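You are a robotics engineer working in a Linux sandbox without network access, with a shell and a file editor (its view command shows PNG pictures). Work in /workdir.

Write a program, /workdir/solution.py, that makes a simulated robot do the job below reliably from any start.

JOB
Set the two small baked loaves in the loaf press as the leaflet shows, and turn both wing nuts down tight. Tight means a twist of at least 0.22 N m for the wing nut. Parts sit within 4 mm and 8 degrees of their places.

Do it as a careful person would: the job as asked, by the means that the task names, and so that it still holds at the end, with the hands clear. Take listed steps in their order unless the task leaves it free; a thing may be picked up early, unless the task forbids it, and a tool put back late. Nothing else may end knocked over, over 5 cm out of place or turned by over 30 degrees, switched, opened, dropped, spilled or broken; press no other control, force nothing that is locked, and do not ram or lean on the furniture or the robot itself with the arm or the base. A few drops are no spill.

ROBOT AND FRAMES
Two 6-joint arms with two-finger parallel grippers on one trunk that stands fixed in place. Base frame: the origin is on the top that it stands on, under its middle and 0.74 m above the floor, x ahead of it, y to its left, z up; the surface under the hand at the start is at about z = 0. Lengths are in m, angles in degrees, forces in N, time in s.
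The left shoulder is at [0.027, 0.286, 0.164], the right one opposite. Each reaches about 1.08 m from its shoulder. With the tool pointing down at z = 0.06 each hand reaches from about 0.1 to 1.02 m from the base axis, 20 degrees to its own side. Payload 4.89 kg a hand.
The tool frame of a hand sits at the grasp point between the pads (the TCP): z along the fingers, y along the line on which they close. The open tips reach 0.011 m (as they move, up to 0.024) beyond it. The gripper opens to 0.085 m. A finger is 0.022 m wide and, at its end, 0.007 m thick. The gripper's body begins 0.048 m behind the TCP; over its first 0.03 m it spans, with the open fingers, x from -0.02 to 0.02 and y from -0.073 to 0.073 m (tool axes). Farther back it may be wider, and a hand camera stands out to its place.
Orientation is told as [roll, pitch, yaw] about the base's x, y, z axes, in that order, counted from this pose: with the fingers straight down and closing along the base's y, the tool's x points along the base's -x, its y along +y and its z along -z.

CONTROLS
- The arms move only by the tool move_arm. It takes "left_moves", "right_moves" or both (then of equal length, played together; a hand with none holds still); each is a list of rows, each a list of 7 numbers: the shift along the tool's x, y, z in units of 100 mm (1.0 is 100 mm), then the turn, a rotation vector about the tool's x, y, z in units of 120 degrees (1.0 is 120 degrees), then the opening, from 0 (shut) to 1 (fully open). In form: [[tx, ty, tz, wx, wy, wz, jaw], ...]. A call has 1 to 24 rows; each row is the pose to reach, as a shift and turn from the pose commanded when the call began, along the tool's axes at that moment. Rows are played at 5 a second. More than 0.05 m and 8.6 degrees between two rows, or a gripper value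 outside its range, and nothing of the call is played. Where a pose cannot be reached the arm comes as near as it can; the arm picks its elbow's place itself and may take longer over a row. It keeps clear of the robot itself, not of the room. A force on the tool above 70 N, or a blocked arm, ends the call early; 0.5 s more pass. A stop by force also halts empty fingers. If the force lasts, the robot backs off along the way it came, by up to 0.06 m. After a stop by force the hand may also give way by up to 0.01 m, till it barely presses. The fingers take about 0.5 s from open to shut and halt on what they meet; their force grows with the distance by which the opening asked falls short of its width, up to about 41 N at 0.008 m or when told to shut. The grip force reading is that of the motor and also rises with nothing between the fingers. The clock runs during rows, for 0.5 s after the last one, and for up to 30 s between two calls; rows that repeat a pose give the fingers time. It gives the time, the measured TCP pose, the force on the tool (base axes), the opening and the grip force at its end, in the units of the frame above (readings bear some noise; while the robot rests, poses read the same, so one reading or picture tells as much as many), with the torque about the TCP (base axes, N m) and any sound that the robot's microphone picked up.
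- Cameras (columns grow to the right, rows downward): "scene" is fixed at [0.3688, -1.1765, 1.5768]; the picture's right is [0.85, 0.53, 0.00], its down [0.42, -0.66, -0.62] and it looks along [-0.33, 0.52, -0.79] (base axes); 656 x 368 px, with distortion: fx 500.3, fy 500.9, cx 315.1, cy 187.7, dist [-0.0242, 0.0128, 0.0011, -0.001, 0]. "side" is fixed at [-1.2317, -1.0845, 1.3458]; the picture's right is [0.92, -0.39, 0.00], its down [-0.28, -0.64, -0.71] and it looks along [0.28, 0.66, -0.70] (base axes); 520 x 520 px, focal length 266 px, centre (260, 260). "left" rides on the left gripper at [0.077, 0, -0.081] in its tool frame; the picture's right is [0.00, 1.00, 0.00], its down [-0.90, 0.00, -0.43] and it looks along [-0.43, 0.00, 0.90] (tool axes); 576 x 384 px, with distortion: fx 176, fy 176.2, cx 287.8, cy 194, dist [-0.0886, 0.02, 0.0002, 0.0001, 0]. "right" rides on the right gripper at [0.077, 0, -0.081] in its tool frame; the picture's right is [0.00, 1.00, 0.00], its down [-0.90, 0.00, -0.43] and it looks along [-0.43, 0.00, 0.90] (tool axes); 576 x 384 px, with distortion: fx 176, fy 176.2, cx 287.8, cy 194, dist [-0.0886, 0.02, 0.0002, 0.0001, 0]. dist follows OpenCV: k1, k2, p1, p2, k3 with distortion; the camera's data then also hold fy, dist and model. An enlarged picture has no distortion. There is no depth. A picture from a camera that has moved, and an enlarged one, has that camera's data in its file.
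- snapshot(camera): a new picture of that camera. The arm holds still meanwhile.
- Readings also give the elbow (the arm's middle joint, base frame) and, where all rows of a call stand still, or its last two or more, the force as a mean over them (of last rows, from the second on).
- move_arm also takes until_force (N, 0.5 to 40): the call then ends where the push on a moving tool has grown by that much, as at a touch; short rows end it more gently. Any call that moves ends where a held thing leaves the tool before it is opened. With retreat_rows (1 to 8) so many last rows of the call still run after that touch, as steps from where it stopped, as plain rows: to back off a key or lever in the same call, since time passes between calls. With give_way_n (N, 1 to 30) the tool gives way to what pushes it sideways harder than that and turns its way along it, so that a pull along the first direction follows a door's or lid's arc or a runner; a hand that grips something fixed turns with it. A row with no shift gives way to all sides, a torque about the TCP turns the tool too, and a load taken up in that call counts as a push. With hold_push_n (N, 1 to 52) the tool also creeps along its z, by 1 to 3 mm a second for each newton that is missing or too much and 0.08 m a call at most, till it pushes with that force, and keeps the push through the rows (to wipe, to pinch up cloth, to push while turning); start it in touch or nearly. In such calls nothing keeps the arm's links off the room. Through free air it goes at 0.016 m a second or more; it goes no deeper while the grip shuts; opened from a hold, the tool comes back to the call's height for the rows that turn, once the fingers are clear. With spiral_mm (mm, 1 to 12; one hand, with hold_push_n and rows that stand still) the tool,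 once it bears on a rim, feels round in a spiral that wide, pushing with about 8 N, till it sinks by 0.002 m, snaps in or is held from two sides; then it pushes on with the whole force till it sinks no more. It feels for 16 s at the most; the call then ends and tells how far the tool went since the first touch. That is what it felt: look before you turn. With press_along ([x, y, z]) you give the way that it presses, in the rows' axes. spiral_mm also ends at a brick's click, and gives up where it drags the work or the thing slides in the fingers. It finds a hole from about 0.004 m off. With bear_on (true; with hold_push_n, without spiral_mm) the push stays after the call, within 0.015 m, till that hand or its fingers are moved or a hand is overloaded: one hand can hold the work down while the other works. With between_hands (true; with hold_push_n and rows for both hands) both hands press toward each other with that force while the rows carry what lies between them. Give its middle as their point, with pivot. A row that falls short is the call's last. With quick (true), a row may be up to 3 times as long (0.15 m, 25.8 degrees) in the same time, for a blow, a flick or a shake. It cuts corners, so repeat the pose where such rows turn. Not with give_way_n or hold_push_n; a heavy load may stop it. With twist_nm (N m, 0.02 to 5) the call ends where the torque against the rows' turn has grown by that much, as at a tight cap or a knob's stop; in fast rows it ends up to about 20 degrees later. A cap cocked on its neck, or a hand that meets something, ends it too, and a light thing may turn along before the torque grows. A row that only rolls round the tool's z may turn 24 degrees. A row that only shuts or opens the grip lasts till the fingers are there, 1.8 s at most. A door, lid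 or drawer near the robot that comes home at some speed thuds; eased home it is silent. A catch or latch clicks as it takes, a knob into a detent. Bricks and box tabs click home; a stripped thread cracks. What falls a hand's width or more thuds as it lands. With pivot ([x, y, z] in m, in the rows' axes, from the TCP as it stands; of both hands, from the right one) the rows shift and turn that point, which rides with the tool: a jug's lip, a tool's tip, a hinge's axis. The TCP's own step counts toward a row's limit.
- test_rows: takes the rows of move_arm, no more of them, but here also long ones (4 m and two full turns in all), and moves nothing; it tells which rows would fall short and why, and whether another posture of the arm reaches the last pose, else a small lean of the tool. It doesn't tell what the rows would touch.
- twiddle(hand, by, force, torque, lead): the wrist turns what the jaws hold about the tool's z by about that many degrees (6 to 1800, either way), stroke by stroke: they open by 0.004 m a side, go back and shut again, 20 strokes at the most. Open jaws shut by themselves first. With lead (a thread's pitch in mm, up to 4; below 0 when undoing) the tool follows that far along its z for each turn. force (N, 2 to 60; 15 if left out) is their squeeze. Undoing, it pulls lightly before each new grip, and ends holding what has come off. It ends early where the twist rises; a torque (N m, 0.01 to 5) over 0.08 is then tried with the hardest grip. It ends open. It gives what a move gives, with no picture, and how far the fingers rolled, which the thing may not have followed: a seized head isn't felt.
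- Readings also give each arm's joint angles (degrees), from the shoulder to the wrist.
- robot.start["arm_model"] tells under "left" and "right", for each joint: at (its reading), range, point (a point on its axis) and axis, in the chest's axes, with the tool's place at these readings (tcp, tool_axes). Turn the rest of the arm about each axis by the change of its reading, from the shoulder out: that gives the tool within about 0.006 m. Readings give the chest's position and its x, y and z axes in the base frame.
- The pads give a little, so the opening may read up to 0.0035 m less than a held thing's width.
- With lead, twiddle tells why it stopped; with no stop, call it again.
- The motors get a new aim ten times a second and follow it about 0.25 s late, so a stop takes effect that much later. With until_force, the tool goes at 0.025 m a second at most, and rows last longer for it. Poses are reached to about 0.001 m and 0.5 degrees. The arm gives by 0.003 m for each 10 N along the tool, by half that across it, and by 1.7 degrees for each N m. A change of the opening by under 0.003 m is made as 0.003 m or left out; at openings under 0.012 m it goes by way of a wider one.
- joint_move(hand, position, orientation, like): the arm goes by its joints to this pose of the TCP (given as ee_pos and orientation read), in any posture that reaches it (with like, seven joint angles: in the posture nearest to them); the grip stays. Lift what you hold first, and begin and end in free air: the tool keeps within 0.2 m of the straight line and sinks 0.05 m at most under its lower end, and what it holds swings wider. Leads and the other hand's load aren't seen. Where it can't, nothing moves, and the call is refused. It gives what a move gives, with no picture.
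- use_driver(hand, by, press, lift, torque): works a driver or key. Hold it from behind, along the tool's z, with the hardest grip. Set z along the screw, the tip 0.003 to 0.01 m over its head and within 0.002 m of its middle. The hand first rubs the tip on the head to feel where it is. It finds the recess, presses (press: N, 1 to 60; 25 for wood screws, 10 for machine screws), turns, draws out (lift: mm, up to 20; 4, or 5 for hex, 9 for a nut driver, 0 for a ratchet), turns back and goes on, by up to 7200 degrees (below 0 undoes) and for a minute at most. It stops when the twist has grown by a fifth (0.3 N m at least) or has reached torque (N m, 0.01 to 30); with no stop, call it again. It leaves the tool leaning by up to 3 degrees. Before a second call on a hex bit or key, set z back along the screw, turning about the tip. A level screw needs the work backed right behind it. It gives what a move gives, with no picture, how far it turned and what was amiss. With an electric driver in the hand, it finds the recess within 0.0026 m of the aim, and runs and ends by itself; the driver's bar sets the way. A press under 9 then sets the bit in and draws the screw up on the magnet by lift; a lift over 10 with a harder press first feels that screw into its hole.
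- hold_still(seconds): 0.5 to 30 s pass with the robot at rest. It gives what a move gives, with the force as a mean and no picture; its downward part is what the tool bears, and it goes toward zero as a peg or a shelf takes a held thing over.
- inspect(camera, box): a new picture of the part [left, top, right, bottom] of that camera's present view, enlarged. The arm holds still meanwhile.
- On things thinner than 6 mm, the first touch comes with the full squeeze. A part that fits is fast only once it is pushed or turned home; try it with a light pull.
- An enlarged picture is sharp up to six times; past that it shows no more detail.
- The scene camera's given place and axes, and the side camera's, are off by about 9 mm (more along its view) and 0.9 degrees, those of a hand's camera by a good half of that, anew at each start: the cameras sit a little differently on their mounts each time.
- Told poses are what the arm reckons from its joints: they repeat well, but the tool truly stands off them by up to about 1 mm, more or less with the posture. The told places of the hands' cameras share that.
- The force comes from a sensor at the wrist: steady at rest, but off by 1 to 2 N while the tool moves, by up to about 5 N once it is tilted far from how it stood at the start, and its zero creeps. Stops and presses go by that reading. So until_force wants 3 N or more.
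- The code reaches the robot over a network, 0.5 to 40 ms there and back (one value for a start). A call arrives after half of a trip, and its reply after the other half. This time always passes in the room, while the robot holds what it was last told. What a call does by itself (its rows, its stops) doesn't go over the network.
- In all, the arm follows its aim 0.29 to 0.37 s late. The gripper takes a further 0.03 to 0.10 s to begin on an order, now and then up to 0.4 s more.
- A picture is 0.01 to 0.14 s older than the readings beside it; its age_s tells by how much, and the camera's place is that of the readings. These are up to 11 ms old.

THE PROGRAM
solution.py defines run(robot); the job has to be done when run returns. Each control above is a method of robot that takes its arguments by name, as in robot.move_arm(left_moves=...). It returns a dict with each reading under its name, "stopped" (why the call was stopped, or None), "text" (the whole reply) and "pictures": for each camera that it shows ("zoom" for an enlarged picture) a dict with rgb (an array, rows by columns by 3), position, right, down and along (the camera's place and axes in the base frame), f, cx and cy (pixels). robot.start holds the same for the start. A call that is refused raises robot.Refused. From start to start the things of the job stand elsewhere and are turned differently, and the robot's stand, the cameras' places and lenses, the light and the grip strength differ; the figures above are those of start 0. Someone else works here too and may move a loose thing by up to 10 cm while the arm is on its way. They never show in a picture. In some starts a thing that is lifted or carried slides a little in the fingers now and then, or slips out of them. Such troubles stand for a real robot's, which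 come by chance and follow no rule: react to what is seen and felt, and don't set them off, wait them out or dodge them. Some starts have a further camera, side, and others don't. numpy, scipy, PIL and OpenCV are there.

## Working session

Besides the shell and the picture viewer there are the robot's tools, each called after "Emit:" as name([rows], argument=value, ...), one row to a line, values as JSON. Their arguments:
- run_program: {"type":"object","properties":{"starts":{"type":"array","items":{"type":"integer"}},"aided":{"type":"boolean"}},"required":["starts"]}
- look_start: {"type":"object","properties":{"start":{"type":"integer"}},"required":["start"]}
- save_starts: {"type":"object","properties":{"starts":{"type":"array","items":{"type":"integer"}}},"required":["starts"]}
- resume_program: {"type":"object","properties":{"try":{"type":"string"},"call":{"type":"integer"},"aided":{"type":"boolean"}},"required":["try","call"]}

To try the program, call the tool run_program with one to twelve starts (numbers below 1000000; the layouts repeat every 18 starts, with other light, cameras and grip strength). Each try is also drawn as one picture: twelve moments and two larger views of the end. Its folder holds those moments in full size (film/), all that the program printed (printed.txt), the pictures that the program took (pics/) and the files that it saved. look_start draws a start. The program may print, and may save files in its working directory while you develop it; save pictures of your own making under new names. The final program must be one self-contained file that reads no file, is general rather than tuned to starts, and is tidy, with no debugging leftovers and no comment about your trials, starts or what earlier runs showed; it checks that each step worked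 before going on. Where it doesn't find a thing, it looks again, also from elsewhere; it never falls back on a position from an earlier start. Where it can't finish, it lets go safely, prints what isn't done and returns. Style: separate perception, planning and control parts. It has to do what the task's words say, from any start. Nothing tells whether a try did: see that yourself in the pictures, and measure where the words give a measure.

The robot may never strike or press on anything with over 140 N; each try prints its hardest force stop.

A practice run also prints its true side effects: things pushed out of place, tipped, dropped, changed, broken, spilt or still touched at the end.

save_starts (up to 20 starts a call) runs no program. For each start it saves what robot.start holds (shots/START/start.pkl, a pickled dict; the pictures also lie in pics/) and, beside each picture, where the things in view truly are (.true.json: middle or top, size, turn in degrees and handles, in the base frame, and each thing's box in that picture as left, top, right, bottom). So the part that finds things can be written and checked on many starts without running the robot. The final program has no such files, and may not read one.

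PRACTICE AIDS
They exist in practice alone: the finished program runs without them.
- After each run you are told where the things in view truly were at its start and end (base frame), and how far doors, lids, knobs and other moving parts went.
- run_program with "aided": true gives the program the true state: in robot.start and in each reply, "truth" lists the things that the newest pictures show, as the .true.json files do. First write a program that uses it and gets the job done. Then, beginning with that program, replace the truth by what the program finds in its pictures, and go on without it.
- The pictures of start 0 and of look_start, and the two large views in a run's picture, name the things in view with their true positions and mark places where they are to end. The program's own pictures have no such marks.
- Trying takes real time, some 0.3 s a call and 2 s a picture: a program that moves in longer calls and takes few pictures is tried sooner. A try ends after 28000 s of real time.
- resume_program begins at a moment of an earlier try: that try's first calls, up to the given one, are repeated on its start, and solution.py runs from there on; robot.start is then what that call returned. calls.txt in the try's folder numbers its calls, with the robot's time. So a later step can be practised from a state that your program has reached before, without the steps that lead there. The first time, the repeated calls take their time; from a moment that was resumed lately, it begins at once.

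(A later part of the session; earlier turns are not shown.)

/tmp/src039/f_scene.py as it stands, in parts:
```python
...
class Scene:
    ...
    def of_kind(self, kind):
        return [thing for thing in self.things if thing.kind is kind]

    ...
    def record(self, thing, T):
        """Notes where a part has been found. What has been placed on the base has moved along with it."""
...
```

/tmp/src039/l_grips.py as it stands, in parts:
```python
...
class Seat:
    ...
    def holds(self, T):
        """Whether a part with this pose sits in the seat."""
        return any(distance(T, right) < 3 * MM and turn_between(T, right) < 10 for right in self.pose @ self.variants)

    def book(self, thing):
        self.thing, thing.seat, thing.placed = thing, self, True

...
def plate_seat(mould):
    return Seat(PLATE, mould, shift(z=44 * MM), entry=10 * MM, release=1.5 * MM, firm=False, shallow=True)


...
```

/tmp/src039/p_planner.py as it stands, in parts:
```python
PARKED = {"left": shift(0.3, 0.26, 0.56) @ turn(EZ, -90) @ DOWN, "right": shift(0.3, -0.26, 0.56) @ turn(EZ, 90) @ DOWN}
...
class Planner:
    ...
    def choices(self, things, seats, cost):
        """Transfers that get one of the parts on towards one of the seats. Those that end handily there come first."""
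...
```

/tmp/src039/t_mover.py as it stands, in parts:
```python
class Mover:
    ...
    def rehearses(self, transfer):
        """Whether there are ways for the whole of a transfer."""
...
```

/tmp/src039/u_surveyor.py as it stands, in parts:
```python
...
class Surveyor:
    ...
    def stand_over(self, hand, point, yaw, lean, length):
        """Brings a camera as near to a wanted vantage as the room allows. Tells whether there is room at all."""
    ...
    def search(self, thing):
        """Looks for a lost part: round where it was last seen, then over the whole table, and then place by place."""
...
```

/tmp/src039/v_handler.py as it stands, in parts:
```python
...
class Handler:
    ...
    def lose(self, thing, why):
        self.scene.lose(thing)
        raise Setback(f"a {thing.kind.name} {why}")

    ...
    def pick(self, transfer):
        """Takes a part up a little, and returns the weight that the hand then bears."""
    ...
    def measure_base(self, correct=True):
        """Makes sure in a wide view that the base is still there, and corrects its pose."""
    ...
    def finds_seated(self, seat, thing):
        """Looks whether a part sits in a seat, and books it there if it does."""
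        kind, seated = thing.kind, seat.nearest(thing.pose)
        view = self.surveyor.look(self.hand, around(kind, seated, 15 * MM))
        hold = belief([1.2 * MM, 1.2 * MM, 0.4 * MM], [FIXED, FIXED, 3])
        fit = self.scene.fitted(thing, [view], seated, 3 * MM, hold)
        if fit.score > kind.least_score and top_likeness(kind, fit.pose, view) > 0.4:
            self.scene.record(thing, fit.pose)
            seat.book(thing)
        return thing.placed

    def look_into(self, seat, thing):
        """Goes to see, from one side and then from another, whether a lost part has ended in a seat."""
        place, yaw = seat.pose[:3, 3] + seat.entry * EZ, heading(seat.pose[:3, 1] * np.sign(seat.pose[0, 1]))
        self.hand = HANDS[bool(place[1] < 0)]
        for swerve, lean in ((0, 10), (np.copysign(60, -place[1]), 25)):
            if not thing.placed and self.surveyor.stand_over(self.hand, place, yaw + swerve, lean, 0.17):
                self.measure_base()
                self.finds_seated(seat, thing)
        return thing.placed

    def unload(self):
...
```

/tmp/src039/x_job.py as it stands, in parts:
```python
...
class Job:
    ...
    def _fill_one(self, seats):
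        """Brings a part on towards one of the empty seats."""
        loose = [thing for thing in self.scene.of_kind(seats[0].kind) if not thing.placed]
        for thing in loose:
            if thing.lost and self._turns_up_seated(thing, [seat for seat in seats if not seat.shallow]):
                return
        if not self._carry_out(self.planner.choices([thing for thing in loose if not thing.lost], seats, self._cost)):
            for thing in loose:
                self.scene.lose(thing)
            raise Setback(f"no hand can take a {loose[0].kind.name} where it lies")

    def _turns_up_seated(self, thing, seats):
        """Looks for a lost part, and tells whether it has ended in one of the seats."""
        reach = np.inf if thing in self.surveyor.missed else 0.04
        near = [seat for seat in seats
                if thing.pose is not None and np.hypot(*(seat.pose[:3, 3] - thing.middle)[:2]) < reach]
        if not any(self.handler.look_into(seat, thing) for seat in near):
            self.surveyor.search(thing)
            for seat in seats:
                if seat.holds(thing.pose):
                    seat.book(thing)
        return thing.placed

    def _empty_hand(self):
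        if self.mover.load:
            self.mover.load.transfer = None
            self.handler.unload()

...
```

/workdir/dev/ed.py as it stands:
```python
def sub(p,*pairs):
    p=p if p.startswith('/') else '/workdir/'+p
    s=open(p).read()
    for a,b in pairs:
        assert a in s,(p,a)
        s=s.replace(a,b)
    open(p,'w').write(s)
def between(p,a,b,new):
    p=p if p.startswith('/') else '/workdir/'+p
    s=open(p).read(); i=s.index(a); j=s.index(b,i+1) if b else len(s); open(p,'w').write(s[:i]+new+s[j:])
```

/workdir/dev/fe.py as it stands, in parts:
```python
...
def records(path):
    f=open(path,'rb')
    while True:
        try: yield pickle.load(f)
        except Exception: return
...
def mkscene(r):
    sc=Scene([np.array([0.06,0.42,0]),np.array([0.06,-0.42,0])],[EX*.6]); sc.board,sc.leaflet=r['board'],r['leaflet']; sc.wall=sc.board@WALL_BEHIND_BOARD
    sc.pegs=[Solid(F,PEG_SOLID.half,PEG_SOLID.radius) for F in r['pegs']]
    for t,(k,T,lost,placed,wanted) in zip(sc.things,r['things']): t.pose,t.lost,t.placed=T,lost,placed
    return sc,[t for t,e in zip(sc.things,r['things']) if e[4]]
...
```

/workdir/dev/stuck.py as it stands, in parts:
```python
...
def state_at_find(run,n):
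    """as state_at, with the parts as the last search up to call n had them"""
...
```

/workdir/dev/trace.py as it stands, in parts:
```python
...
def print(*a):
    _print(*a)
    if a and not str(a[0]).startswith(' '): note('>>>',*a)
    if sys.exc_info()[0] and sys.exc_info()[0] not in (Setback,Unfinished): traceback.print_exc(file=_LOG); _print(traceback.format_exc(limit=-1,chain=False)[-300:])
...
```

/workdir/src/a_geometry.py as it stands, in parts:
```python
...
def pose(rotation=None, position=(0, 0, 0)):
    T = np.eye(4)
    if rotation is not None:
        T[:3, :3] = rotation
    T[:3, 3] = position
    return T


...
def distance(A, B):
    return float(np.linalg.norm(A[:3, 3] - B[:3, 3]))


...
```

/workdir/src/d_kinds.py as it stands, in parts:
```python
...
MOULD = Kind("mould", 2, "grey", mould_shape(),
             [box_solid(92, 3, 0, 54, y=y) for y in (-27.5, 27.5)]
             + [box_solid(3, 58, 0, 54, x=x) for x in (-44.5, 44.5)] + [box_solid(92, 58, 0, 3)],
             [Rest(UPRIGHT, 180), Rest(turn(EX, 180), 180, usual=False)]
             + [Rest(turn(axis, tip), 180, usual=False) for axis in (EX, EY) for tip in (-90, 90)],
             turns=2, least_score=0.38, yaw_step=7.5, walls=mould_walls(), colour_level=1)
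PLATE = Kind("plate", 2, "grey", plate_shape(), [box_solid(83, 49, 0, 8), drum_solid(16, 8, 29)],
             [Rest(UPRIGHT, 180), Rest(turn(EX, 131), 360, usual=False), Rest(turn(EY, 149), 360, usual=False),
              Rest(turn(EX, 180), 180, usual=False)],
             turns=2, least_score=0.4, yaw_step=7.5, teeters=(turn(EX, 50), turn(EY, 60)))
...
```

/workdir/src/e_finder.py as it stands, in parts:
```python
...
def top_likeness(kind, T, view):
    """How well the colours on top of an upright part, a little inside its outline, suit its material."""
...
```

```bash
cd /workdir && cat runs/029_*/printed.txt runs/030_*/printed.txt runs/033_*/printed.txt runs/034_*/printed.txt runs/035_*/printed.txt runs/037_*/printed.txt | grep -a Setback | sed 's/.*Setback/Setback/' | sort | uniq -c | sort -rn; cat src/p_planner.py
```

```text
     25 Setback: the left camera's views do not agree.
     24 Setback: a base is not between the fingers.
     23 Setback: no hand can take a washer where it lies.
     21 Setback: the right hand finds no free way.
     20 Setback: no hand can take a wing nut where it lies.
     19 Setback: a wing nut is not between the fingers.
     11 Setback: a spacer is not where it was.
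      9 Setback: a loaf is not between the fingers.
      7 Setback: a mould is not where it was.
      7 Setback: a mould is not between the fingers.
      6 Setback: a wing nut is not yet tight.
      5 Setback: the grip is too weak to lift a base.
      4 Setback: a mould does not go into its place.
      3 Setback: a wing nut is not where it was.
      3 Setback: a plate is not where it was.
      2 Setback: the left hand was stopped on its way.
      2 Setback: a washer is not where it was.
      2 Setback: a spacer is not seen in its place.
      2 Setback: a spacer is not between the fingers.
      2 Setback: a plate is not between the fingers.
      2 Setback: a loaf is not where it was.
      2 Setback: a bar is not between the fingers.
      1 Setback: the fingers met something on the way to a mould.
      1 Setback: a wing nut does not come down on its washer.
      1 Setback: a spacer lies otherwise than was planned for.
      1 Setback: a spacer does not go into its place.
      1 Setback: a plate does not go into its place.
      1 Setback: a loaf had to be put down where it was.


PARKED = {"left": shift(0.3, 0.26, 0.56) @ turn(EZ, -90) @ DOWN, "right": shift(0.3, -0.26, 0.56) @ turn(EZ, 90) @ DOWN}


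class Router:
    """Plans collision-free ways for one arm at a time."""
    WANTED, LEAST = 14 * MM, 3 * MM
    LIFTS = (0.0, 0.02, 0.05, 0.08, 0.12, 0.18, 0.26)

    def __init__(self, kinematics, scene):
        self.kinematics, self.scene = kinematics, scene

    def angles(self, hand, T):
        return self.kinematics[hand].solve(T[None])[0][0]

    def reach(self, hand, without=(), floor=0.0, other_pose=None):
        """The reach of a hand while the other one is at a pose, or parked."""
        idle = other(hand)
        balls = arm_balls(self.kinematics[idle], self.angles(idle, PARKED[idle] if other_pose is None else other_pose))
        return Reach(self.kinematics[hand], Room(self.scene.solids(without), balls), floor)

    def _ascent(self, reach, T, height, gap, load):
        """A pose so much higher to which the straight way is free, right above or else aslant; or None."""
        if height <= 0:
            return T
        need = max(-0.05, min(self.LEAST, reach.check(T[None], gap, load)[1][0] - 2 * MM))
        outward = turn(EZ, heading(T[:3, 3] - reach.kinematics.points[0]))
        for slant, yaw in [(0, 0), *itertools.product((0.5, 1.2), (0, 60, -60, 120, -120, 180))]:
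            top = moved(T, height * EZ + min(height, 0.1) * slant * (outward @ turn(EZ, yaw))[:3, 0])
            if reach.check(blend(T, top, np.linspace(0, 1, 12)), gap, load)[1].min() >= need:
                return top
        return None

    def routes(self, hand, poses, target, gap, load=None):
        """Rows that take a hand up, across and down to the target, for each free way; the better ones first."""
        arm, start = self.kinematics[hand], poses[hand]
        held, points = (None, None) if load is None else (load.thing, load.balls)
        floor = 0.0 if held is self.scene.base else self.scene.unknown_height()
        low, high = (self.reach(hand, [held], level, poses[other(hand)]) for level in (0.0, floor))
        balls = np.vstack(hand_balls(round(gap, 3)) + (() if load is None else (points,)))
        lowest = (placed_balls(np.array([start, target]), balls)[..., 2] - balls[:, 3]).min(1)
        narrow, ends = [], {}
        for detour, lift in itertools.product((False, True), self.LIFTS):
            if lift not in ends:
                level = floor + self.WANTED + 2 * MM + lift
                ends[lift] = [self._ascent(low, T, level - z, gap, points) for T, z in zip((start, target), lowest)]
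            first, last = ends[lift]
            if first is None or last is None:
                continue
            stations = [self.angles(hand, T) for T in (first, last)]
            if detour:
                open_air = self.angles(hand, shift(0.4, PARKED[hand][1, 3], 0.25 + lift) @ DOWN)
                stations.insert(1, np.r_[open_air[:5], (stations[0][5] + stations[1][5]) / 2])
            legs = [by_joints(arm, *ends) for ends in zip(stations, stations[1:])]
            across = np.vstack([np.linspace(a, b, 4 * len(leg)) for a, b, leg in zip(stations, stations[1:], legs)])
            clearance = high.check(arm.poses(across), gap, points)[1]
            freeing = np.logical_and.accumulate(clearance > np.maximum.accumulate(clearance) - MM)
            clearance = clearance[freeing.sum() - 1:]  # a tight start is of no matter while the way only gets freer
            at_ends = min(clearance[0], clearance[-1]) - MM
            legs = [straight(start, first)] * (distance(start, first) > MM) + legs
            legs += [straight(last, target)] * (distance(last, target) > MM)
            path = [T for leg in legs for T in leg + leg[-1:]]
            if clearance.min() > min(self.WANTED, max(2 * self.LEAST, at_ends)):
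                yield path
            elif clearance.min() > min(self.LEAST, max(at_ends, Reach.BLOCKED)):
                narrow.append((clearance.min(), path))
        yield from (path for _, path in sorted(narrow, key=lambda entry: -entry[0]))


@dataclass
class Stance:
    """Where a hand takes or leaves a part, and the way up from there."""
    cost: float
    tool: np.ndarray
    variant: np.ndarray
    rise: np.ndarray
    opening: float

    @property
    def up(self):
        return unit(self.rise)

    @property
    def above(self):
        return moved(self.tool, self.rise)


@dataclass
class Transfer:
    thing: Thing
    seat: Seat
    hand: str
    grip: Grip
    pick: Stance
    place: Stance

    @property
    def cost(self):
        return self.grip.cost + self.pick.cost + self.place.cost

    @property
    def outcome(self):
        """The pose in which the part ends."""
        return self.thing.kind.landed(self.seat.pose @ self.place.variant)

    @property
    def handy(self):
        """Whether the grip is a good one, and the hand has room and a good view at the seat."""
        return self.grip.fallen is None and max(self.grip.cost, self.place.cost) < 3


@dataclass
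class Load:
    """A part in a hand."""
    hand: str
    thing: Thing
    in_hand: np.ndarray        # its pose in the tool frame
    grip: Grip                 # the one that it was taken with
    transfer: Transfer = None  # the one that it was taken for, while it is worth another try

    @property
    def balls(self):
        return load_balls(self.thing.kind, self.in_hand)


@dataclass
class Drag:
    """A way of leading the base by one of its posts, while its other end trails."""
    thing: Thing
    hand: str
    grip: Grip
    pick: Stance
    trail: np.ndarray  # the poses that the base would pass if it stayed level on the board

    @property
    def cost(self):
        return self.grip.cost + self.pick.cost

    @property
    def tools(self):
        return shift(z=Planner.FIRST_LIFT) @ self.trail @ self.grip.tool


def trail_towards(T, goal):
    """The level poses of a base that is swung about its rear end towards a goal, and then drawn up to it."""
    rear = BASE.solids[0].half[0]
    foot, post = transform(T, -rear * EX), transform(goal, STUD_X * MM * EX)
    yaw, pull = heading(T[:3, 0]), max(np.hypot(*(post - foot)[:2]) - rear - STUD_X * MM, 0)
    swung = (heading(post - foot) - yaw + 180) % 360 - 180
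    stages = [(0, 0)] + [(share * swung, 0) for share in eased(abs(swung) / 3)]
    stages += [(swung, share * pull) for share in eased(pull / 0.015)]
    return np.array([shift(*foot[:2], post[2]) @ turn(EZ, yaw + a) @ shift(x=rear + way) for a, way in stages])


class Planner:
    """Chooses the hand, the grip and the poses with which a part gets to its seat."""
    PICK_RISE, FIRST_LIFT, PLACE_RISE = 0.07, 0.02, 0.025
    SPARES = ((14 * MM, 0.0), (7 * MM, 1.5))  # how much wider the jaws may open, at what cost
    RELEASE_SPARE = 9 * MM
    CHOICES = 12

    def __init__(self, router):
        self.router, self.scene = router, router.scene
        self.dice = np.random.default_rng(0)

    def _best_stance(self, reach, grip, frame, variants, spare, rise, up=None):
        """The handiest way to hold a part whose pose is any of the variants within a frame, or None."""
        tools = frame @ variants @ grip.tool
        usable = (tools[:, 2, 2] < 0.2) & (np.abs(tools[:, 2, 1]) < 0.6)
        if not usable.any():
            return None
        variants, tools = variants[usable], tools[usable]
        ups = unit(EZ - tools[:, 2:3, 1] * tools[:, :3, 1]) if up is None else np.tile(up, (len(tools), 1))
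        costs = (np.degrees(np.arccos(np.clip(-tools[:, 2, 2], -1, 1))) / 40) ** 2
        costs += np.abs(tools[:, 1, 3] - reach.kinematics.points[0, 1]) ** 2
        tightest = np.full(len(tools), Room.FAR)
        opening = grip.opening(spare)
        for height, gap in ((0, grip.width), (0, opening), (10 * MM, opening), (0.5 * rise, opening), (rise, opening)):
            alive = np.flatnonzero(np.isfinite(costs))
            if len(alive) == 0:
                return None
            poses = tools[alive]
            poses[:, :3, 3] += height * ups[alive]
            angles, clearance = reach.check(poses, gap)
            costs[alive] += 0.15 * ((angles[:, 4] - 90) / 60) ** 4 + 0.1 * (angles[:, 5] / 165) ** 8
            costs[alive[clearance < (1.5 * MM if height else -MM)]] = np.inf
            if height:
                tightest[alive] = np.minimum(tightest[alive], clearance)
        costs += 3 * np.clip(1 - tightest / (10 * MM), 0, 1) ** 2
        k = costs.argmin()
        return Stance(costs[k], tools[k], variants[k], rise * ups[k], opening) if np.isfinite(costs[k]) else None

    def as_gripped(self, kind, T, grip):
        """A part's pose as the fingers go by it: a fallen wing nut counts as lying with its wings level."""
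        if grip.fallen is None:
            return T
        axes, middle = turn(EZ, heading(T[:3, 2]) + 90) @ turn(EX, grip.fallen), transform(T, kind.middle)
        return self.scene.heap(self.scene.of_kind(kind)).level(kind, shift(*middle) @ axes @ shift(*-kind.middle))

    def taking(self, reach, kind, T, grip):
        """The best stance for taking a part that rests at a pose, or None."""
        variants, up = kind.symmetries, None
        if grip.rough:
            variants, up = UPRIGHT[None], -(T @ grip.tool)[:3, 2]
        elif kind is NUT and abs(angle(T[:3, 2], EZ) - (grip.fallen or 0)) > (45 if grip.fallen is None else 17):
            return None
        for spare, cost in self.SPARES:
            stance = self._best_stance(reach, grip, self.as_gripped(kind, T, grip), variants, spare, self.PICK_RISE, up)
            if stance:
                stance.cost += cost
                return stance
        return None

    def leaving(self, reach, seat, grip):
        """The best stance for leaving a part at a seat."""
        release = seat.release_height(grip)
        return self._best_stance(reach, grip, seat.pose @ shift(z=release), seat.variants, self.RELEASE_SPARE,
                                 seat.entry - release + self.PLACE_RISE, seat.pose[:3, 2])

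    def transfers(self, thing, seats, without=(), holds=None):
        """All the ways of bringing a part straight to one of the seats, the best first."""
        found = []
        for hand in HANDS:
            reach = self.router.reach(hand, [thing, *without])
            for grip in holds or GRIPS[thing.kind.name]:
                pick = self.taking(reach, thing.kind, thing.pose, grip)
                for seat in seats if pick else ():
                    place = self.leaving(reach, seat, grip)
                    if place:
                        found.append(Transfer(thing, seat, hand, grip, pick, place))
        return sorted(found, key=lambda transfer: transfer.cost)

    def spots(self, thing, rest, yaws, room, reserved=()):
        """Seats on the board with room round them for a part, the nearest to its present place first."""
        kind, half = thing.kind, BOARD_SOLID.half
        grid = np.array([(x, y, 2 * half[2])
                         for x in np.arange(-half[0], half[0], 0.01) for y in np.arange(-half[1], half[1], 0.01)])
        solids, found = [*self.scene.furniture(), *self.scene.bodies([thing]), *reserved], []
        for yaw in yaws:
            lying = kind.lying(rest, yaw)
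            points = load_balls(kind, lying)[:, :3]
            bottom = points[:, 2].min()
            lying, points = moved(lying, -EZ * bottom), points[points[:, 2] < bottom + 0.03][::3]
            cells = grid[(np.abs(grid[:, :2]) + np.abs(points[:, :2]).max(0) < half[:2] + 0.1 * kind.radius).all(1)]
            outlines = transform(self.scene.board, cells[:, None] + points * [1, 1, 0] + 0.005 * EZ)
            gaps = np.min([solid.distances(outlines.reshape(-1, 3)) for solid in solids], 0)
            gaps = gaps.reshape(outlines.shape[:2]).min(1)
            turned = min(turn_between(self.scene.board @ lying @ symmetry, thing.pose) for symmetry in kind.symmetries)
            costs = np.linalg.norm(transform(self.scene.board, cells) - thing.middle, axis=1) / 0.1 + turned / 60
            costs += 4 * np.clip(1 - gaps / room, 0, 1) ** 2
            found += [(costs[k], cells[k], lying) for k in np.argsort(costs)[:40:10] if gaps[k] > 6 * MM]
        firm = kind is not NUT  # pressed to the floor, a wing nut may spring out of the jaws
        return [Seat(kind, None, self.scene.board @ shift(*cell), 0.0, release=(0.5 if firm else 2.5) * MM, firm=firm,
                     any_turn=kind.is_round or kind is NUT, ways=lying @ kind.symmetries)
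                for _, cell, lying in sorted(found, key=lambda entry: entry[0])]

    def dumps(self, thing):
        """Seats on the board at which a part may just be got out of the hand."""
        for rest in thing.kind.landings:
            yield from self.spots(thing, rest, np.arange(0, max(rest.period, 1), 30), 0.06)[:24]

    def is_steady(self, T):
        """Whether a base with this pose lies level, with its studs over what carries it."""
        studs = transform(T, [(-STUD_X * MM, 0, 0), (STUD_X * MM, 0, 0), (0, -0.03, 0), (0, 0.03, 0)])
        return bool(np.abs(self.scene.floor().heights(studs) - studs[:, 2]).max() < 2.5 * MM)

    def level_places(self, base):
        return self.spots(base, BASE.rests[0], np.arange(0, 180, 7.5), 0.035)[:30]

    def lifts(self, base, places):
        """Transfers of the whole base to one of the places."""
        for seat in places:
            yield from (transfer for transfer in self.transfers(base, [seat])[:2] if transfer.cost < 3)

    def drags(self, base, places, cost):
        """The first drags of series that leave the base steady near one of the places; the shorter series first."""
        for count, seat in itertools.product((1, 2, 3), places):
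            for goal in sorted(seat.pose @ seat.variants, key=lambda T: turn_between(T, base.pose)):
                drags = [drag for end in BASE.symmetries for drag in self._drags_to(base, base.pose, goal, end, count)]
                yield from sorted(drags, key=cost)

    def _drags_to(self, base, start, goal, end, count):
        """The drags by one end that leave the base steady, if so many are made towards a goal by its ends in turn."""
        trail, post = trail_towards(start @ end, goal @ end), shift(x=STUD_X * MM)
        if distance(*trail[[0, -1]] @ post) < 0.012 or (count == 1 and not self.is_steady(trail[-1])):
            return
        outline = np.vstack([BASE.skin[BASE.skin[:, 2] < SEAT_Z * MM] + rise * EZ for rise in (-0.01, 0)])
        room = Room(self.scene.furniture() + self.scene.bodies([base]), ())
        gaps = room.clearance(placed_balls(trail, outline), np.zeros(len(outline)), floor=-1.0)
        if gaps.min() < min(6 * MM, gaps[0] - MM):
            return
        if count > 1 and not any(self._drags_to(base, trail[-1], goal @ end, turn(EZ, 180), count - 1)):
            return
        for hand, grip in itertools.product(HANDS, POST_GRIPS):
            reach = self.router.reach(hand, [base])
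            pick = self._best_stance(reach, grip, start, end[None], 0.025, self.PICK_RISE)
            drag = Drag(base, hand, grip, pick, trail)
            if pick and reach.check(np.array([*drag.tools, trail[-1] @ grip.tool]), pick.opening)[1].min() > 5 * MM:
                yield drag

    def removals(self, thing, rests, reserved=(), most=8, holds=None):
        """Transfers that bring a part to a free spot, for one rest after the other."""
        for rest in rests:
            spots = self.spots(thing, rest, np.arange(0, max(rest.period, 1), 45), 0.09, reserved)[:32]
            transfers = self.transfers(thing, spots, holds=holds)
            yield from sorted(transfers, key=lambda first: first.cost + 0.03 * spots.index(first.seat))[:most]

    def stagings(self, thing, seats):
        """Pairs of transfers that bring a part to a free spot, and from there to one of the seats."""
        kind, found = thing.kind, []
        for first in self.removals(thing, kind.landings):
            staged = Thing(kind, first.outcome)
            found += [(first, second) for second in self.transfers(staged, seats, [thing])[:1]]
        return found

    def is_clear(self, seat, thing):
        """Whether no other loose part lies in the way into a seat."""
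        others = Ground([solid for near in self.scene.known([thing]) if not near.placed for solid in near.solids()])
        return all(others.gap(seat.kind, seat.pose @ shift(z=height)) > 2 * MM for height in (0, seat.entry))

    def awkwardness(self, kind, T, without):
        """How far the best grip that a part allows in a pose is from a plain one from its top."""
        reaches = [self.router.reach(hand, without) for hand in HANDS]
        grips = sorted(GRIPS[kind.name], key=lambda grip: grip.awkwardness)
        possible = (grip for grip in grips if any(self.taking(reach, kind, T, grip) for reach in reaches))
        return next((grip.awkwardness for grip in possible), np.inf)

    def shifts(self, thing):
        """Transfers for a stuck part: its own to where it can be taken better, and those of neighbours in its way."""
        kind, now = thing.kind, self.awkwardness(thing.kind, thing.pose, [thing])
        rests = kind.landings + [rest for rest in kind.rests if not rest.usual]
        best_for_spot = {own.seat: own for own in list(self.removals(thing, rests, most=None))[::-1]}
        gains = [(now - self.awkwardness(kind, own.outcome, [thing]), own) for own in best_for_spot.values()]
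        gains.sort(key=lambda entry: 0.1 * entry[1].cost - entry[0])
        yield from (own for gain, own in gains[:self.CHOICES] if gain > 0)
        for near in sorted(self.scene.known([thing]), key=lambda near: distance(near.pose, thing.pose)):
            if not near.placed and self.awkwardness(kind, thing.pose, [thing, near]) < now:
                yield from self.removals(near, near.kind.landings)
        yield from (own for gain, own in gains[:self.CHOICES] if gain == 0)

    def extractions(self, thing):
        """Transfers that take a stuck part to a free spot with some rough grip, and not always with the same."""
        reaches = [self.router.reach(hand, [thing]) for hand in HANDS]
        holds = [replace(grip, cost=grip.cost + self.dice.random()) for grip in pinches(thing.kind, thing.pose)]
        possible = (grip for grip in sorted(holds, key=lambda grip: grip.cost)
                    if any(self.taking(reach, thing.kind, thing.pose, grip) for reach in reaches))
        while batch := list(itertools.islice(possible, self.CHOICES)):
            yield from self.removals(thing, thing.kind.landings, holds=batch)

    def choices(self, things, seats, cost):
        """Transfers that get one of the parts on towards one of the seats. Those that end handily there come first."""
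        tasks = [(thing, [seat for seat in seats if self.is_clear(seat, thing)]) for thing in things]
        straight_ones = sorted((transfer for task in tasks for transfer in self.transfers(*task)), key=cost)
        yield from [transfer for transfer in straight_ones if transfer.handy][:self.CHOICES]
        staged = [pair for task in tasks for pair in self.stagings(*task)]
        staged.sort(key=lambda pair: cost(pair[0]) + 2 * pair[1].cost)
        yield from [first for first, second in staged if second.handy][:self.CHOICES]
        yield from [transfer for transfer in straight_ones if not transfer.handy][:self.CHOICES]
        yield from [first for first, second in staged if not second.handy][:self.CHOICES]
        for thing in things:
            yield from self.shifts(thing)
        for thing in things:
            if thing.kind is not LOAF:
                yield from itertools.islice(self.extractions(thing), 3 * self.CHOICES)

    def turnings(self, axis, grip, gap, yaws, sweep):
        """The hands and yaws from which a grip has room to turn clockwise about an axis, the best first."""
        found = []
        for hand in HANDS:
            reach = self.router.reach(hand, self.scene.of_kind(NUT))
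            for first in yaws:
                tools = np.array([axis @ turn(EZ, yaw) @ grip.tool for yaw in np.linspace(first, first - sweep, 13)])
                angles, clearance = reach.check(tools, gap)
                rolls = angles[:, 5]
                if np.ptp(rolls) < sweep + 5 and clearance.min() > MM:
                    cost = 1e-5 * np.abs(rolls).max() + 0.01 * distance(axis, PARKED[hand]) - clearance.min()
                    found.append((cost, hand, first))
        return [entry[1:] for entry in sorted(found)]
```

```bash
cd /workdir && cat src/w_screwing.py src/s_arms.py src/t_mover.py; grep -n "finds_seated\|look_into" src/*.py; cat dev/ed.py
```

```text
# ======================================================================================
# Control: turning the wing nuts
# ======================================================================================

class Screwing:
    """Turns a wing nut down its stud in half turns, and then tight."""
    PITCH = 1.25 * MM
    DROP = 7 * MM                 # from the first thread down to the washer
    OPENING = 54 * MM
    SEATED, TIGHT = 0.12, 0.5    # N m; the second is well over what the job asks, and does not yet drag the base
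    MOST_STROKES, FORK_SWEEP = 16, 87

    def __init__(self, handler, seat):
        self.handler, self.mover, self.arms = handler, handler.mover, handler.arms
        self.seat = seat
        self.seated = self.tight = False

    @property
    def nut(self):
        return self.seat.thing

    @property
    def axis(self):
        """The frame of the nut when it is down."""
        return self.seat.pose @ shift(z=-self.DROP)

    @property
    def height(self):
        return (inverse(self.axis) @ self.nut.pose)[2, 3]

    @property
    def yaw(self):
        return heading((inverse(self.axis) @ self.nut.pose)[:3, 0])

    def _tool(self, grip, yaw):
        return self.axis @ shift(z=max(self.height, 0.0)) @ turn(EZ, yaw) @ grip.tool

    def _wings_near(self, yaw):
        return yaw + (self.yaw - yaw + 90) % 180 - 90

    def _look(self):
        """Corrects the places of the base and of the nut on its stud."""
        view = self.handler.surveyor.look(self.handler.hand, around(NUT, self.nut.pose, 25 * MM))
        self.handler.measure_host(self.seat, view)
        hold = belief([0.7 * MM, 0.7 * MM, 2 * MM], [1, 1, 15])
        guesses = [self.axis @ shift(z=self.height + rise) @ turn(EZ, self.yaw + yaw)
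                   for rise in (0, 3 * MM) for yaw in range(0, 180, 20)]
        fits = [self.handler.scene.fitted(self.nut, [view], guess, 3 * MM, hold) for guess in guesses]
        fit = max(fits, key=lambda fit: fit.score)
        if fit.score < NUT.least_score:
            if self.height > self.DROP - 2 * MM:  # not yet on the thread, it may have come off
                self.nut.lost, self.nut.placed, self.seat.thing = True, False, None
            raise Setback("a wing nut is not seen on its stud")
        self.nut.pose = fit.pose

    def _stand_at_wings(self, grip, opening, yaws, sweep):
        """Brings open fingers down round the nut. Returns the yaws of the tool and of the end of its free turn."""
        frame = self.axis @ shift(z=max(self.height, 0.0))
        for hand, first in self.handler.planner.turnings(frame, grip, opening, yaws, sweep)[:12]:
            self.mover.park(other(hand))
            self.handler.hand, self.arms.opening[hand] = hand, opening
            yaw = self._wings_near(first - 89)
            above = moved(self._tool(grip, yaw), 0.035 * EZ)
            if self.mover.way(hand, above, [self._tool(grip, a) for a in [yaw, *np.linspace(first, first - sweep, 4)]]):
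                break
        else:
            raise Setback("no hand has room to turn a wing nut")
        self.mover.travel(hand, above)
        self.handler.measure_base()
        self._look()
        if abs(self._wings_near(yaw) - yaw) > 15:
            raise Setback("a wing nut stands otherwise than was planned for")
        yaw = self._wings_near(yaw)
        self.arms.go(hand, moved(self._tool(grip, yaw), 0.025 * EZ))
        if self.mover.feel(hand, self._tool(grip, yaw), 6, 5 * MM):
            raise Setback("the fingers met something on the way to a wing nut")
        return yaw, first - sweep

    def _turn(self, grip, first, last, step, **options):
        yaws = np.linspace(first, last, int(np.ceil(abs(last - first) / step)) + 2)[1:]
        return self.arms.play(self.handler.hand, [self._tool(grip, yaw) for yaw in yaws], **options)

    def _leave(self):
        self.mover.slide(self.handler.hand, 0.035 * EZ)
        self.arms.settle(self.handler.hand)
        self._look()

    def run_down(self):
        """Turns the nut by its wing tips until it meets the washer. The first strokes press it onto the thread."""
        yaw, last = self._stand_at_wings(SCREWING_GRIP, self.OPENING, range(0, 360, 15), 180)
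        hand, pressed = self.handler.hand, 2 * (self.height > self.DROP - 2.5 * MM)
        for stroke in range(self.MOST_STROKES):
            self.arms.set_jaws(hand, 0.0)
            if abs(self.arms.gap(hand) - SCREWING_GRIP.width) > 4 * MM:
                raise Setback("a wing nut is not between the fingers")
            options = {"hold_push_n": 5} if stroke < pressed else {"twist_nm": self.SEATED}
            stopped = self._turn(SCREWING_GRIP, yaw, last, 8, **options)
            lower = max(self.height - self.PITCH * (yaw - last) / 360, 0.0)
            wings = heading((inverse(self.axis) @ self.arms.pose(hand) @ inverse(SCREWING_GRIP.tool))[:3, 0])
            self.nut.pose = self.axis @ shift(z=lower) @ turn(EZ, wings)
            self.arms.set_jaws(hand, self.OPENING)
            if stopped:
                break
            yaw = last + 180
            self._turn(SCREWING_GRIP, wings, yaw, 8)
        self._leave()
        self.seated = bool(stopped) and self.height < 2 * MM
        if not self.seated:
            raise Setback("a wing nut does not come down on its washer")

    def tighten(self):
        """Turns the nut on in small steps, with its wings between the fingers as in a fork, until it is tight."""
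        yaw, last = self._stand_at_wings(FORK_GRIP, FORK_GRIP.width, (self.yaw, self.yaw + 180), self.FORK_SWEEP)
        hand = self.handler.hand
        self.arms.rest()
        zero, twist = self.arms.torque(hand)[2], 0.0
        for step in itertools.chain([24], itertools.repeat(2)):
            if twist >= self.TIGHT or yaw - step < last or self._turn(FORK_GRIP, yaw, yaw - step, 6):
                break
            yaw, twist = yaw - step, self.arms.torque(hand)[2] - zero
        self._turn(FORK_GRIP, yaw, yaw + 18, 6)
        self._leave()
        self.tight = twist >= self.TIGHT and self.height < 2 * MM
        if not self.tight:
            self.seated = twist > self.SEATED
            raise Setback("a wing nut is not yet tight")


# ======================================================================================
# Control: moving the arms and taking pictures
# ======================================================================================

class Setback(Exception):
    """Something has not worked out, and may be tried again."""


class Unfinished(Exception):
    """A step of the job cannot be done."""


class Arms:
    """Both arms. Keeps the latest readings, and the poses and openings that were commanded."""
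    ROWS_PER_CALL, RESUMPTIONS = 24, 6

    def __init__(self, robot):
        self.robot, self.reading = robot, robot.start
        self.aim = {hand: self.pose(hand) for hand in HANDS}
        self.opening = {hand: min(self.gap(hand), FULL_OPENING) for hand in HANDS}

    def pose(self, hand):
        rotation = Rotation.from_euler("xyz", self.reading[f"{hand}_orientation"], degrees=True).as_matrix()
        return pose(rotation, self.reading[f"{hand}_ee_pos"]) @ DOWN

    def gap(self, hand):
        return self.reading[f"{hand}_finger_gap"]

    def squeeze(self, hand):
        return self.reading[f"{hand}_grip_force"]

    def force(self, hand):
        return np.array(self.reading[f"{hand}_contact_force"])

    def torque(self, hand):
        return np.array(self.reading[f"{hand}_ft_torque"])

    def play(self, hand, path, **options):
        """Plays a list of tool poses. Returns why it was stopped, or None.

        The robot may take a light grip for a lost one; the move then goes on.
        """
        resumptions = 0
        while path:
            calls = -(-len(path) // self.ROWS_PER_CALL)
            rows = path[:len(path) // calls]
            stopped, done = self._call(hand, rows, options), len(rows)
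            if stopped:
                resumptions += 1
                if "left the tool" not in stopped or self.opening[hand] == 0 or resumptions > self.RESUMPTIONS:
                    return stopped
                aim = self.aim[hand]
                done = np.argmin([distance(T, aim) / ROW_STEP + turn_between(T, aim) / ROW_TURN for T in rows])
            path = path[done:]
        return None

    def can_play(self, hand, path):
        """Whether the robot itself expects to reach each of a few poses, one after the other."""
        try:
            reply = self.robot.test_rows(**self._rows(hand, path))
        except self.robot.Refused:
            return True
        return "every row is in reach" in reply["text"]

    def _call(self, hand, path, options):
        try:
            self.reading = self.robot.move_arm(**self._rows(hand, path), **options)
        except self.robot.Refused as refusal:
            raise Setback(f"the robot refused a move: {refusal}") from refusal
        stopped, now = self.reading["stopped"], self.pose(hand)
        slack = 1 if "out of reach" in self.reading["text"] else 4
        if stopped and "on the row's line" in stopped:
            self.aim[hand] = nearest_on_path([self.aim[hand]] + path, now)
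        elif stopped or "hold_push_n" in options:
            self.aim[hand] = now
        elif distance(now, path[-1]) > 3 * MM * slack or turn_between(now, path[-1]) > 1.5 * slack:
            self.aim[hand] = now
            raise Setback(f"the {hand} hand fell short of its aim")
        else:
            self.aim[hand] = path[-1]
        return stopped

    def _rows(self, hand, path):
        """The rows for a list of tool poses. Their turns count on past a half turn, as the wrist does."""
        rows, turned = [], np.zeros(3)
        for T in path:
            step = inverse(self.aim[hand]) @ T
            vector = np.degrees(rotation_vector(step))
            same_turns = [vector + laps * 360 * unit(vector) for laps in (0, -1, 1)]
            turned = min(same_turns, key=lambda same: np.linalg.norm(same - turned))
            rows.append(np.r_[step[:3, 3] / 0.1, turned / 120, self.opening[hand] / FULL_OPENING].tolist())
        return {f"{hand}_moves": rows}

    def go(self, hand, target, step=0.03, **options):
        """Moves the tool straight to a pose."""
        return self.play(hand, straight(self.aim[hand], target, step), **options)

    def set_jaws(self, hand, opening):
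        self.opening[hand] = float(np.clip(opening, 0, FULL_OPENING))
        return self.play(hand, [self.aim[hand]])

    def rest(self, seconds=0.5):
        self.reading = self.robot.hold_still(seconds=seconds)

    def settle(self, hand):
        """Lets a free hand come to rest, and corrects the record of its commanded pose."""
        self.rest()
        self.aim[hand] = blend(self.aim[hand], self.pose(hand), [0.4])[0]


class HandCamera:
    """The camera on one hand, with the mount that places it on the tool."""
    SHARP_ZOOM = 6

    def __init__(self, arms, hand):
        self.arms, self.hand = arms, hand
        picture = arms.robot.start["pictures"][hand]
        self.size = np.array(picture["rgb"].shape[1::-1])
        fx, fy = picture["f"], picture.get("fy", picture["f"])
        self.lens = np.array([[fx, 0, picture["cx"]], [0, fy, picture["cy"]], [0, 0, 1]])
        self.distortion = np.array(picture.get("dist", np.zeros(5)), float)
        self.mount = inverse(arms.pose(hand)) @ pose(self._told_axes(picture), picture["position"])
        self.told_mount, self.green = self.mount, np.array(PLAIN_GREEN)

    @staticmethod
    def _told_axes(picture):
        return Rotation.from_matrix(np.array([picture["right"], picture["down"], picture["along"]]).T).as_matrix()

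    def enlarge(self, middle, zoom):
        """A view of the part of the picture round a pixel."""
        half = self.size / 2 / np.clip(zoom, 1, self.SHARP_ZOOM)
        middle = np.clip(middle, half, self.size - half)
        box = np.round(np.r_[middle - half, middle + half]).astype(int).tolist()
        picture = self.arms.robot.inspect(camera=self.hand, box=box)["pictures"]["zoom"]
        tool = pose(self._told_axes(picture) @ self.told_mount[:3, :3].T, self.arms.pose(self.hand)[:3, 3])
        return View(picture["rgb"], picture["f"], (picture["cx"] - 0.5, picture["cy"] - 0.5), tool, self.mount)

    def _pixel_box(self, points, border):
        local = transform(inverse(self.arms.pose(self.hand) @ self.mount), points)
        local[:, 2] = np.maximum(local[:, 2], 0.02)
        local[:, :2] = np.clip(local[:, :2], -2 * local[:, 2:], 2 * local[:, 2:])
        pixels = cv2.projectPoints(local, np.zeros(3), np.zeros(3), self.lens, self.distortion)[0][:, 0]
        return np.clip(pixels.min(0) - border, 0, self.size), np.clip(pixels.max(0) + border, 0, self.size)

    def look_at(self, points, tiles=1):
        """The most enlarged view that shows all the points, stitched from tiles x tiles pictures."""
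        low, high = self._pixel_box(points, border=5)
        span = np.maximum(high - low, 1) / tiles
        zoom = (self.size / (span + 6 * (tiles > 1))).min()
        views = [self.enlarge(low + span * (np.array(place) + 0.5), zoom) for place in np.ndindex(tiles, tiles)]
        view = views[0] if tiles == 1 else stitched(views)
        view.green = self.green
        view.add_screen(hand_shape(round(self.arms.gap(self.hand), 3)), view.tool)
        return view


class Mover:
    """Takes one hand at a time along planned routes, with the other one out of the way."""
    ROUTES_TRIED = 6

    def __init__(self, arms, router):
        self.arms, self.router = arms, router
        self.load = None

    def _routes(self, hand, target):
        load = self.load if self.load and self.load.hand == hand else None
        gap = max(self.arms.gap(hand), self.arms.opening[hand])
        return itertools.islice(self.router.routes(hand, self.arms.aim, target, gap, load), self.ROUTES_TRIED)

    def way(self, hand, target, onward=()):
        """A route to a pose that the robot expects to manage, as it does the poses after it; or None."""
        room = Arms.ROWS_PER_CALL - len(onward)
        return next((path for path in self._routes(hand, target)
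                     if self.arms.can_play(hand, thinned(path, room) + list(onward))), None)

    def travel(self, hand, target):
        """Goes to a pose and comes to rest there."""
        path = self.way(hand, target)
        if path is None:
            raise Setback(f"the {hand} hand finds no free way")
        stopped = self.arms.play(hand, path)
        self.arms.settle(hand)
        if stopped:
            raise Setback(f"the {hand} hand was stopped on its way")

    def park(self, hand):
        if distance(self.arms.aim[hand], PARKED[hand]) > 0.01:
            self.travel(hand, PARKED[hand])

    def rehearses(self, transfer):
        """Whether there are ways for the whole of a transfer."""
        hand, pick, place = transfer.hand, transfer.pick, transfer.place
        self.park(other(hand))
        load = Load(hand, transfer.thing, inverse(transfer.grip.tool), transfer.grip)
        lifted = {**self.arms.aim, hand: moved(pick.tool, Planner.FIRST_LIFT * pick.up)}
        carries = itertools.islice(self.router.routes(hand, lifted, place.above, load.grip.width, load), 2)
        return any(self.way(hand, pick.above, [pick.tool, *thinned(carry, 12), place.tool]) for carry in carries)

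    def slide(self, hand, offset, step=0.03):
        """Moves the tool straight by an offset."""
        self.arms.go(hand, moved(self.arms.aim[hand], offset), step)

    def feel(self, hand, target, force, step):
        """Moves slowly towards a pose; tells whether it met something on the way."""
        return bool(self.arms.go(hand, target, step, until_force=force))
src/v_handler.py:210:        elif seat.host is not None and not self.finds_seated(seat, thing):
src/v_handler.py:236:    def finds_seated(self, seat, thing):
src/v_handler.py:247:    def look_into(self, seat, thing):
src/v_handler.py:254:                self.finds_seated(seat, thing)
src/x_job.py:161:        if not any(self.handler.look_into(seat, thing) for seat in near):
def sub(p,*pairs):
    p=p if p.startswith('/') else '/workdir/'+p
    s=open(p).read()
    for a,b in pairs:
        assert a in s,(p,a)
        s=s.replace(a,b)
    open(p,'w').write(s)
def between(p,a,b,new):
    p=p if p.startswith('/') else '/workdir/'+p
    s=open(p).read(); i=s.index(a); j=s.index(b,i+1) if b else len(s); open(p,'w').write(s[:i]+new+s[j:])
```

```bash
cd /workdir && cat > /tmp/e.py <<'E'
exec(open('/workdir/dev/ed.py').read())
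sub('src/v_handler.py',
('''        elif seat.host is not None and not self.finds_seated(seat, thing):
            self.lose(thing, "is not seen in its place")
''','''        elif seat.host is not None:
            if not self._shows_in(seat, thing):
                self.lose(thing, "is not seen in its place")
            seat.book(thing)
'''),
('''    def finds_seated(self, seat, thing):
        """Looks whether a part sits in a seat, and books it there if it does."""''','''    def _shows_in(self, seat, thing):
        """Looks whether a part lies in a seat, and records its pose if it does."""'''),
('''        if fit.score > kind.least_score and top_likeness(kind, fit.pose, view) > 0.4:
            self.scene.record(thing, fit.pose)
            seat.book(thing)
        return thing.placed
''','''        seen = fit.score > kind.least_score and top_likeness(kind, fit.pose, view) > 0.4
        if seen:
            self.scene.record(thing, fit.pose)
        return seen
'''),
('''            if not thing.placed and self.surveyor.stand_over(self.hand, place, yaw + swerve, lean, 0.17):
                self.measure_base()
                self.finds_seated(seat, thing)
        return thing.placed
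''','''            if self.surveyor.stand_over(self.hand, place, yaw + swerve, lean, 0.17):
                self.measure_base()
                if self._shows_in(seat, thing):
                    return True
        return False
'''))
sub('src/x_job.py',
("self._turns_up_seated(thing, [seat for seat in seats if not seat.shallow])","self._turns_up_seated(thing, seats)"))
between('src/x_job.py','    def _turns_up_seated','    def _empty_hand','''    def _turns_up_seated(self, thing, seats):
        """Looks for a lost part, and tells whether it has surely ended in one of the seats."""
        reach = np.inf if thing in self.surveyor.missed else 0.04
        near = [seat for seat in seats if thing.pose is not None and not any(map(seat.holds, thing.refuted))
                and np.hypot(*(seat.pose[:3, 3] - thing.middle)[:2]) < reach]
        found = next((seat for seat in near if self.handler.look_into(seat, thing)), None)
        if found is None:
            self.surveyor.search(thing)
            found = next((seat for seat in seats if seat.holds(thing.pose)), None)
        if found and not found.shallow:
            found.book(thing)
        return thing.placed

''')
E
python3 /tmp/e.py && grep -n "finds_seated" dev/*.py; python3 dev/build.py && cat > /tmp/t5.py <<'E'
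import sys; sys.argv=['x']
exec(open('/workdir/dev/fe.py').read())
exec(open('/workdir/dev/stuck.py').read())
np.set_printoptions(precision=1,suppress=True)
run,n='037_start168',360
r=next(r for r in records(f'/workdir/runs/{run}/finds.pkl') if r['n']>=n)
job=state_at_find(run,r['n']); S=job.scene; P=job.planner; job.arms.aim=dict(PARKED)
sc,want=mkscene(r)
for t,u in zip(S.things,sc.things): t.pose,t.lost,t.placed=u.pose,u.lost,u.placed
print([(t.kind.name,t.lost,t.placed) for t in S.things])
p=[t for t in S.of_kind(PLATE) if t.placed][0]; m=min(S.of_kind(MOULD),key=lambda m:distance(m.pose,p.pose)); p.placed=False
seats=[plate_seat(m)]; t0=time.time()
for tr in itertools.islice(P.choices([p],seats,job._cost),3):
    T=tr.pick.tool; print('   ',tr.hand,round(tr.grip.cost,1),tr.grip.rough,tr.seat.host is not None,'w',round(tr.grip.width*1e3),'z',T[:3,2].round(2).tolist(),job.mover.rehearses(tr),round(time.time()-t0,1),flush=True)
E
timeout 300 python3 /tmp/t5.py; ls data | wc -l; head -20 dev/dv.py
```

```text
dev/err.py:25:        if f['who']=='finds_seated':
dev/err.py:30:                if g['who'] in('finds_seated','refit'): break
dev/forceridge.py:3:_ins=Handler._insert; _fs=Handler.finds_seated; _n=[0,False]
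dev/forceridge.py:15:Handler._insert=_insert; Handler.finds_seated=_finds
dev/hostev.py:26:        if f['who']=='finds_seated' and f['kind']=='mould': seated.append(inverse(B)@f['pose'])
dev/probes.py:11:        if kind and 'finds_seated' in l and n: C[kind][n]+=1; H[kind].append(last); kind=None
3019 lines
[('base', False, True), ('bar', False, False), ('mould', False, True), ('mould', False, True), ('plate', False, True), ('plate', False, True), ('loaf', False, True), ('loaf', False, True), ('spacer', False, False), ('spacer', True, False), ('washer', False, False), ('washer', False, False), ('wing nut', False, False), ('wing nut', False, False)]
    left 0.0 False True w 16 z [0.0, 0.0, -1.0] True 2.0
    left 0.0 False True w 16 z [0.0, 0.0, -1.0] True 2.0
    left 0.3 False True w 16 z [0.0, 0.0, -1.0] True 2.0
44
import sys; sys.path.insert(0,'/workdir/dev')
import glob
for _f in sorted(glob.glob('/workdir/src/[a-z]_*.py')): exec(compile(open(_f).read(),_f,'exec'))
from logs import *
np.set_printoptions(precision=4,suppress=True,linewidth=200)
R0=np.diag([-1.,1,-1])
def rpy2R(o): return Rotation.from_euler('xyz',o,degrees=True).as_matrix()@R0
def told(p):
    u,_,v=np.linalg.svd(np.array([p['right'],p['down'],p['along']]).T); return pose(u@v,p['position'])
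def shots(L):
    prev=L[0]['reply']; out=[]
    for e in L:
        if 'left_ee_pos' in e['reply']: prev=e['reply']
        if e['name']=='inspect':
            p=pic(e); h=e['kw']['camera']
            out.append(dict(n=e['n'],tag=e['tag'],hand=h,pic=p,told=told(p),ee=pose(rpy2R(prev[h+'_orientation']),prev[h+'_ee_pos']) if h in('left','right') else None,gap=prev.get(h+'_finger_gap'),truth=e['reply'].get('truth'),box=e['kw']['box']))
    return out
def draw(view,items,scale=1,crop=None):
    im=cv2.resize(view.rgb,None,fx=scale,fy=scale,interpolation=cv2.INTER_CUBIC)
    for k,(shape,T) in enumerate(items):
```

```bash
cd /workdir && export OMP_NUM_THREADS=1 OPENBLAS_NUM_THREADS=1; (timeout 420 python3 dev/fe.py 030_:survey 033_:survey > /tmp/a.out 2>&1 &) ; timeout 420 python3 dev/fe.py 027_:survey 032_:survey > /tmp/b.out 2>&1; sleep 5; cat /tmp/a.out /tmp/b.out
```

```text
030_start100 0 survey all 8s [] 
030_start101 0 survey all 8s [] 
030_start90 0 survey all 52s [] 
030_start91 0 survey all 13s [] 
030_start92 0 survey all 15s [] 
030_start93 0 survey all 17s [] 
030_start94 0 survey all 19s ['OFF spacer at [198. 305.  28.] e[6.5 1.2 8.1] tilt 85/30'] 
030_start95 0 survey all 58s [] 
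030_start96 0 survey all 73s ['OFF spacer at [192. 239.  21.] e[ 1.2 -0.4  1. ] tilt 89/27'] 
030_start97 0 survey all 58s ['OFF spacer at [92. 92. 19.] e[-0.6  0.2 -1. ] tilt 72/26'] 
030_start98 0 survey all 38s [] 
030_start99 0 survey all 42s [] 
027_start54 0 survey all 47s [] 
027_start56 0 survey all 13s [] 
027_start57 0 survey all 18s [] 
027_start58 0 survey all 65s ['OFF spacer at [199. 306.  29.] e[7.1 1.7 9.2] tilt 84/30'] 
027_start59 0 survey all 63s [] 
027_start62 0 survey all 41s [] 
027_start63 0 survey all 47s [] 
027_start66 0 survey all 53s [] 
027_start68 0 survey all 8s [] 
027_start69 0 survey all 14s [] 
027_start70 0 survey all 50s [] 
```

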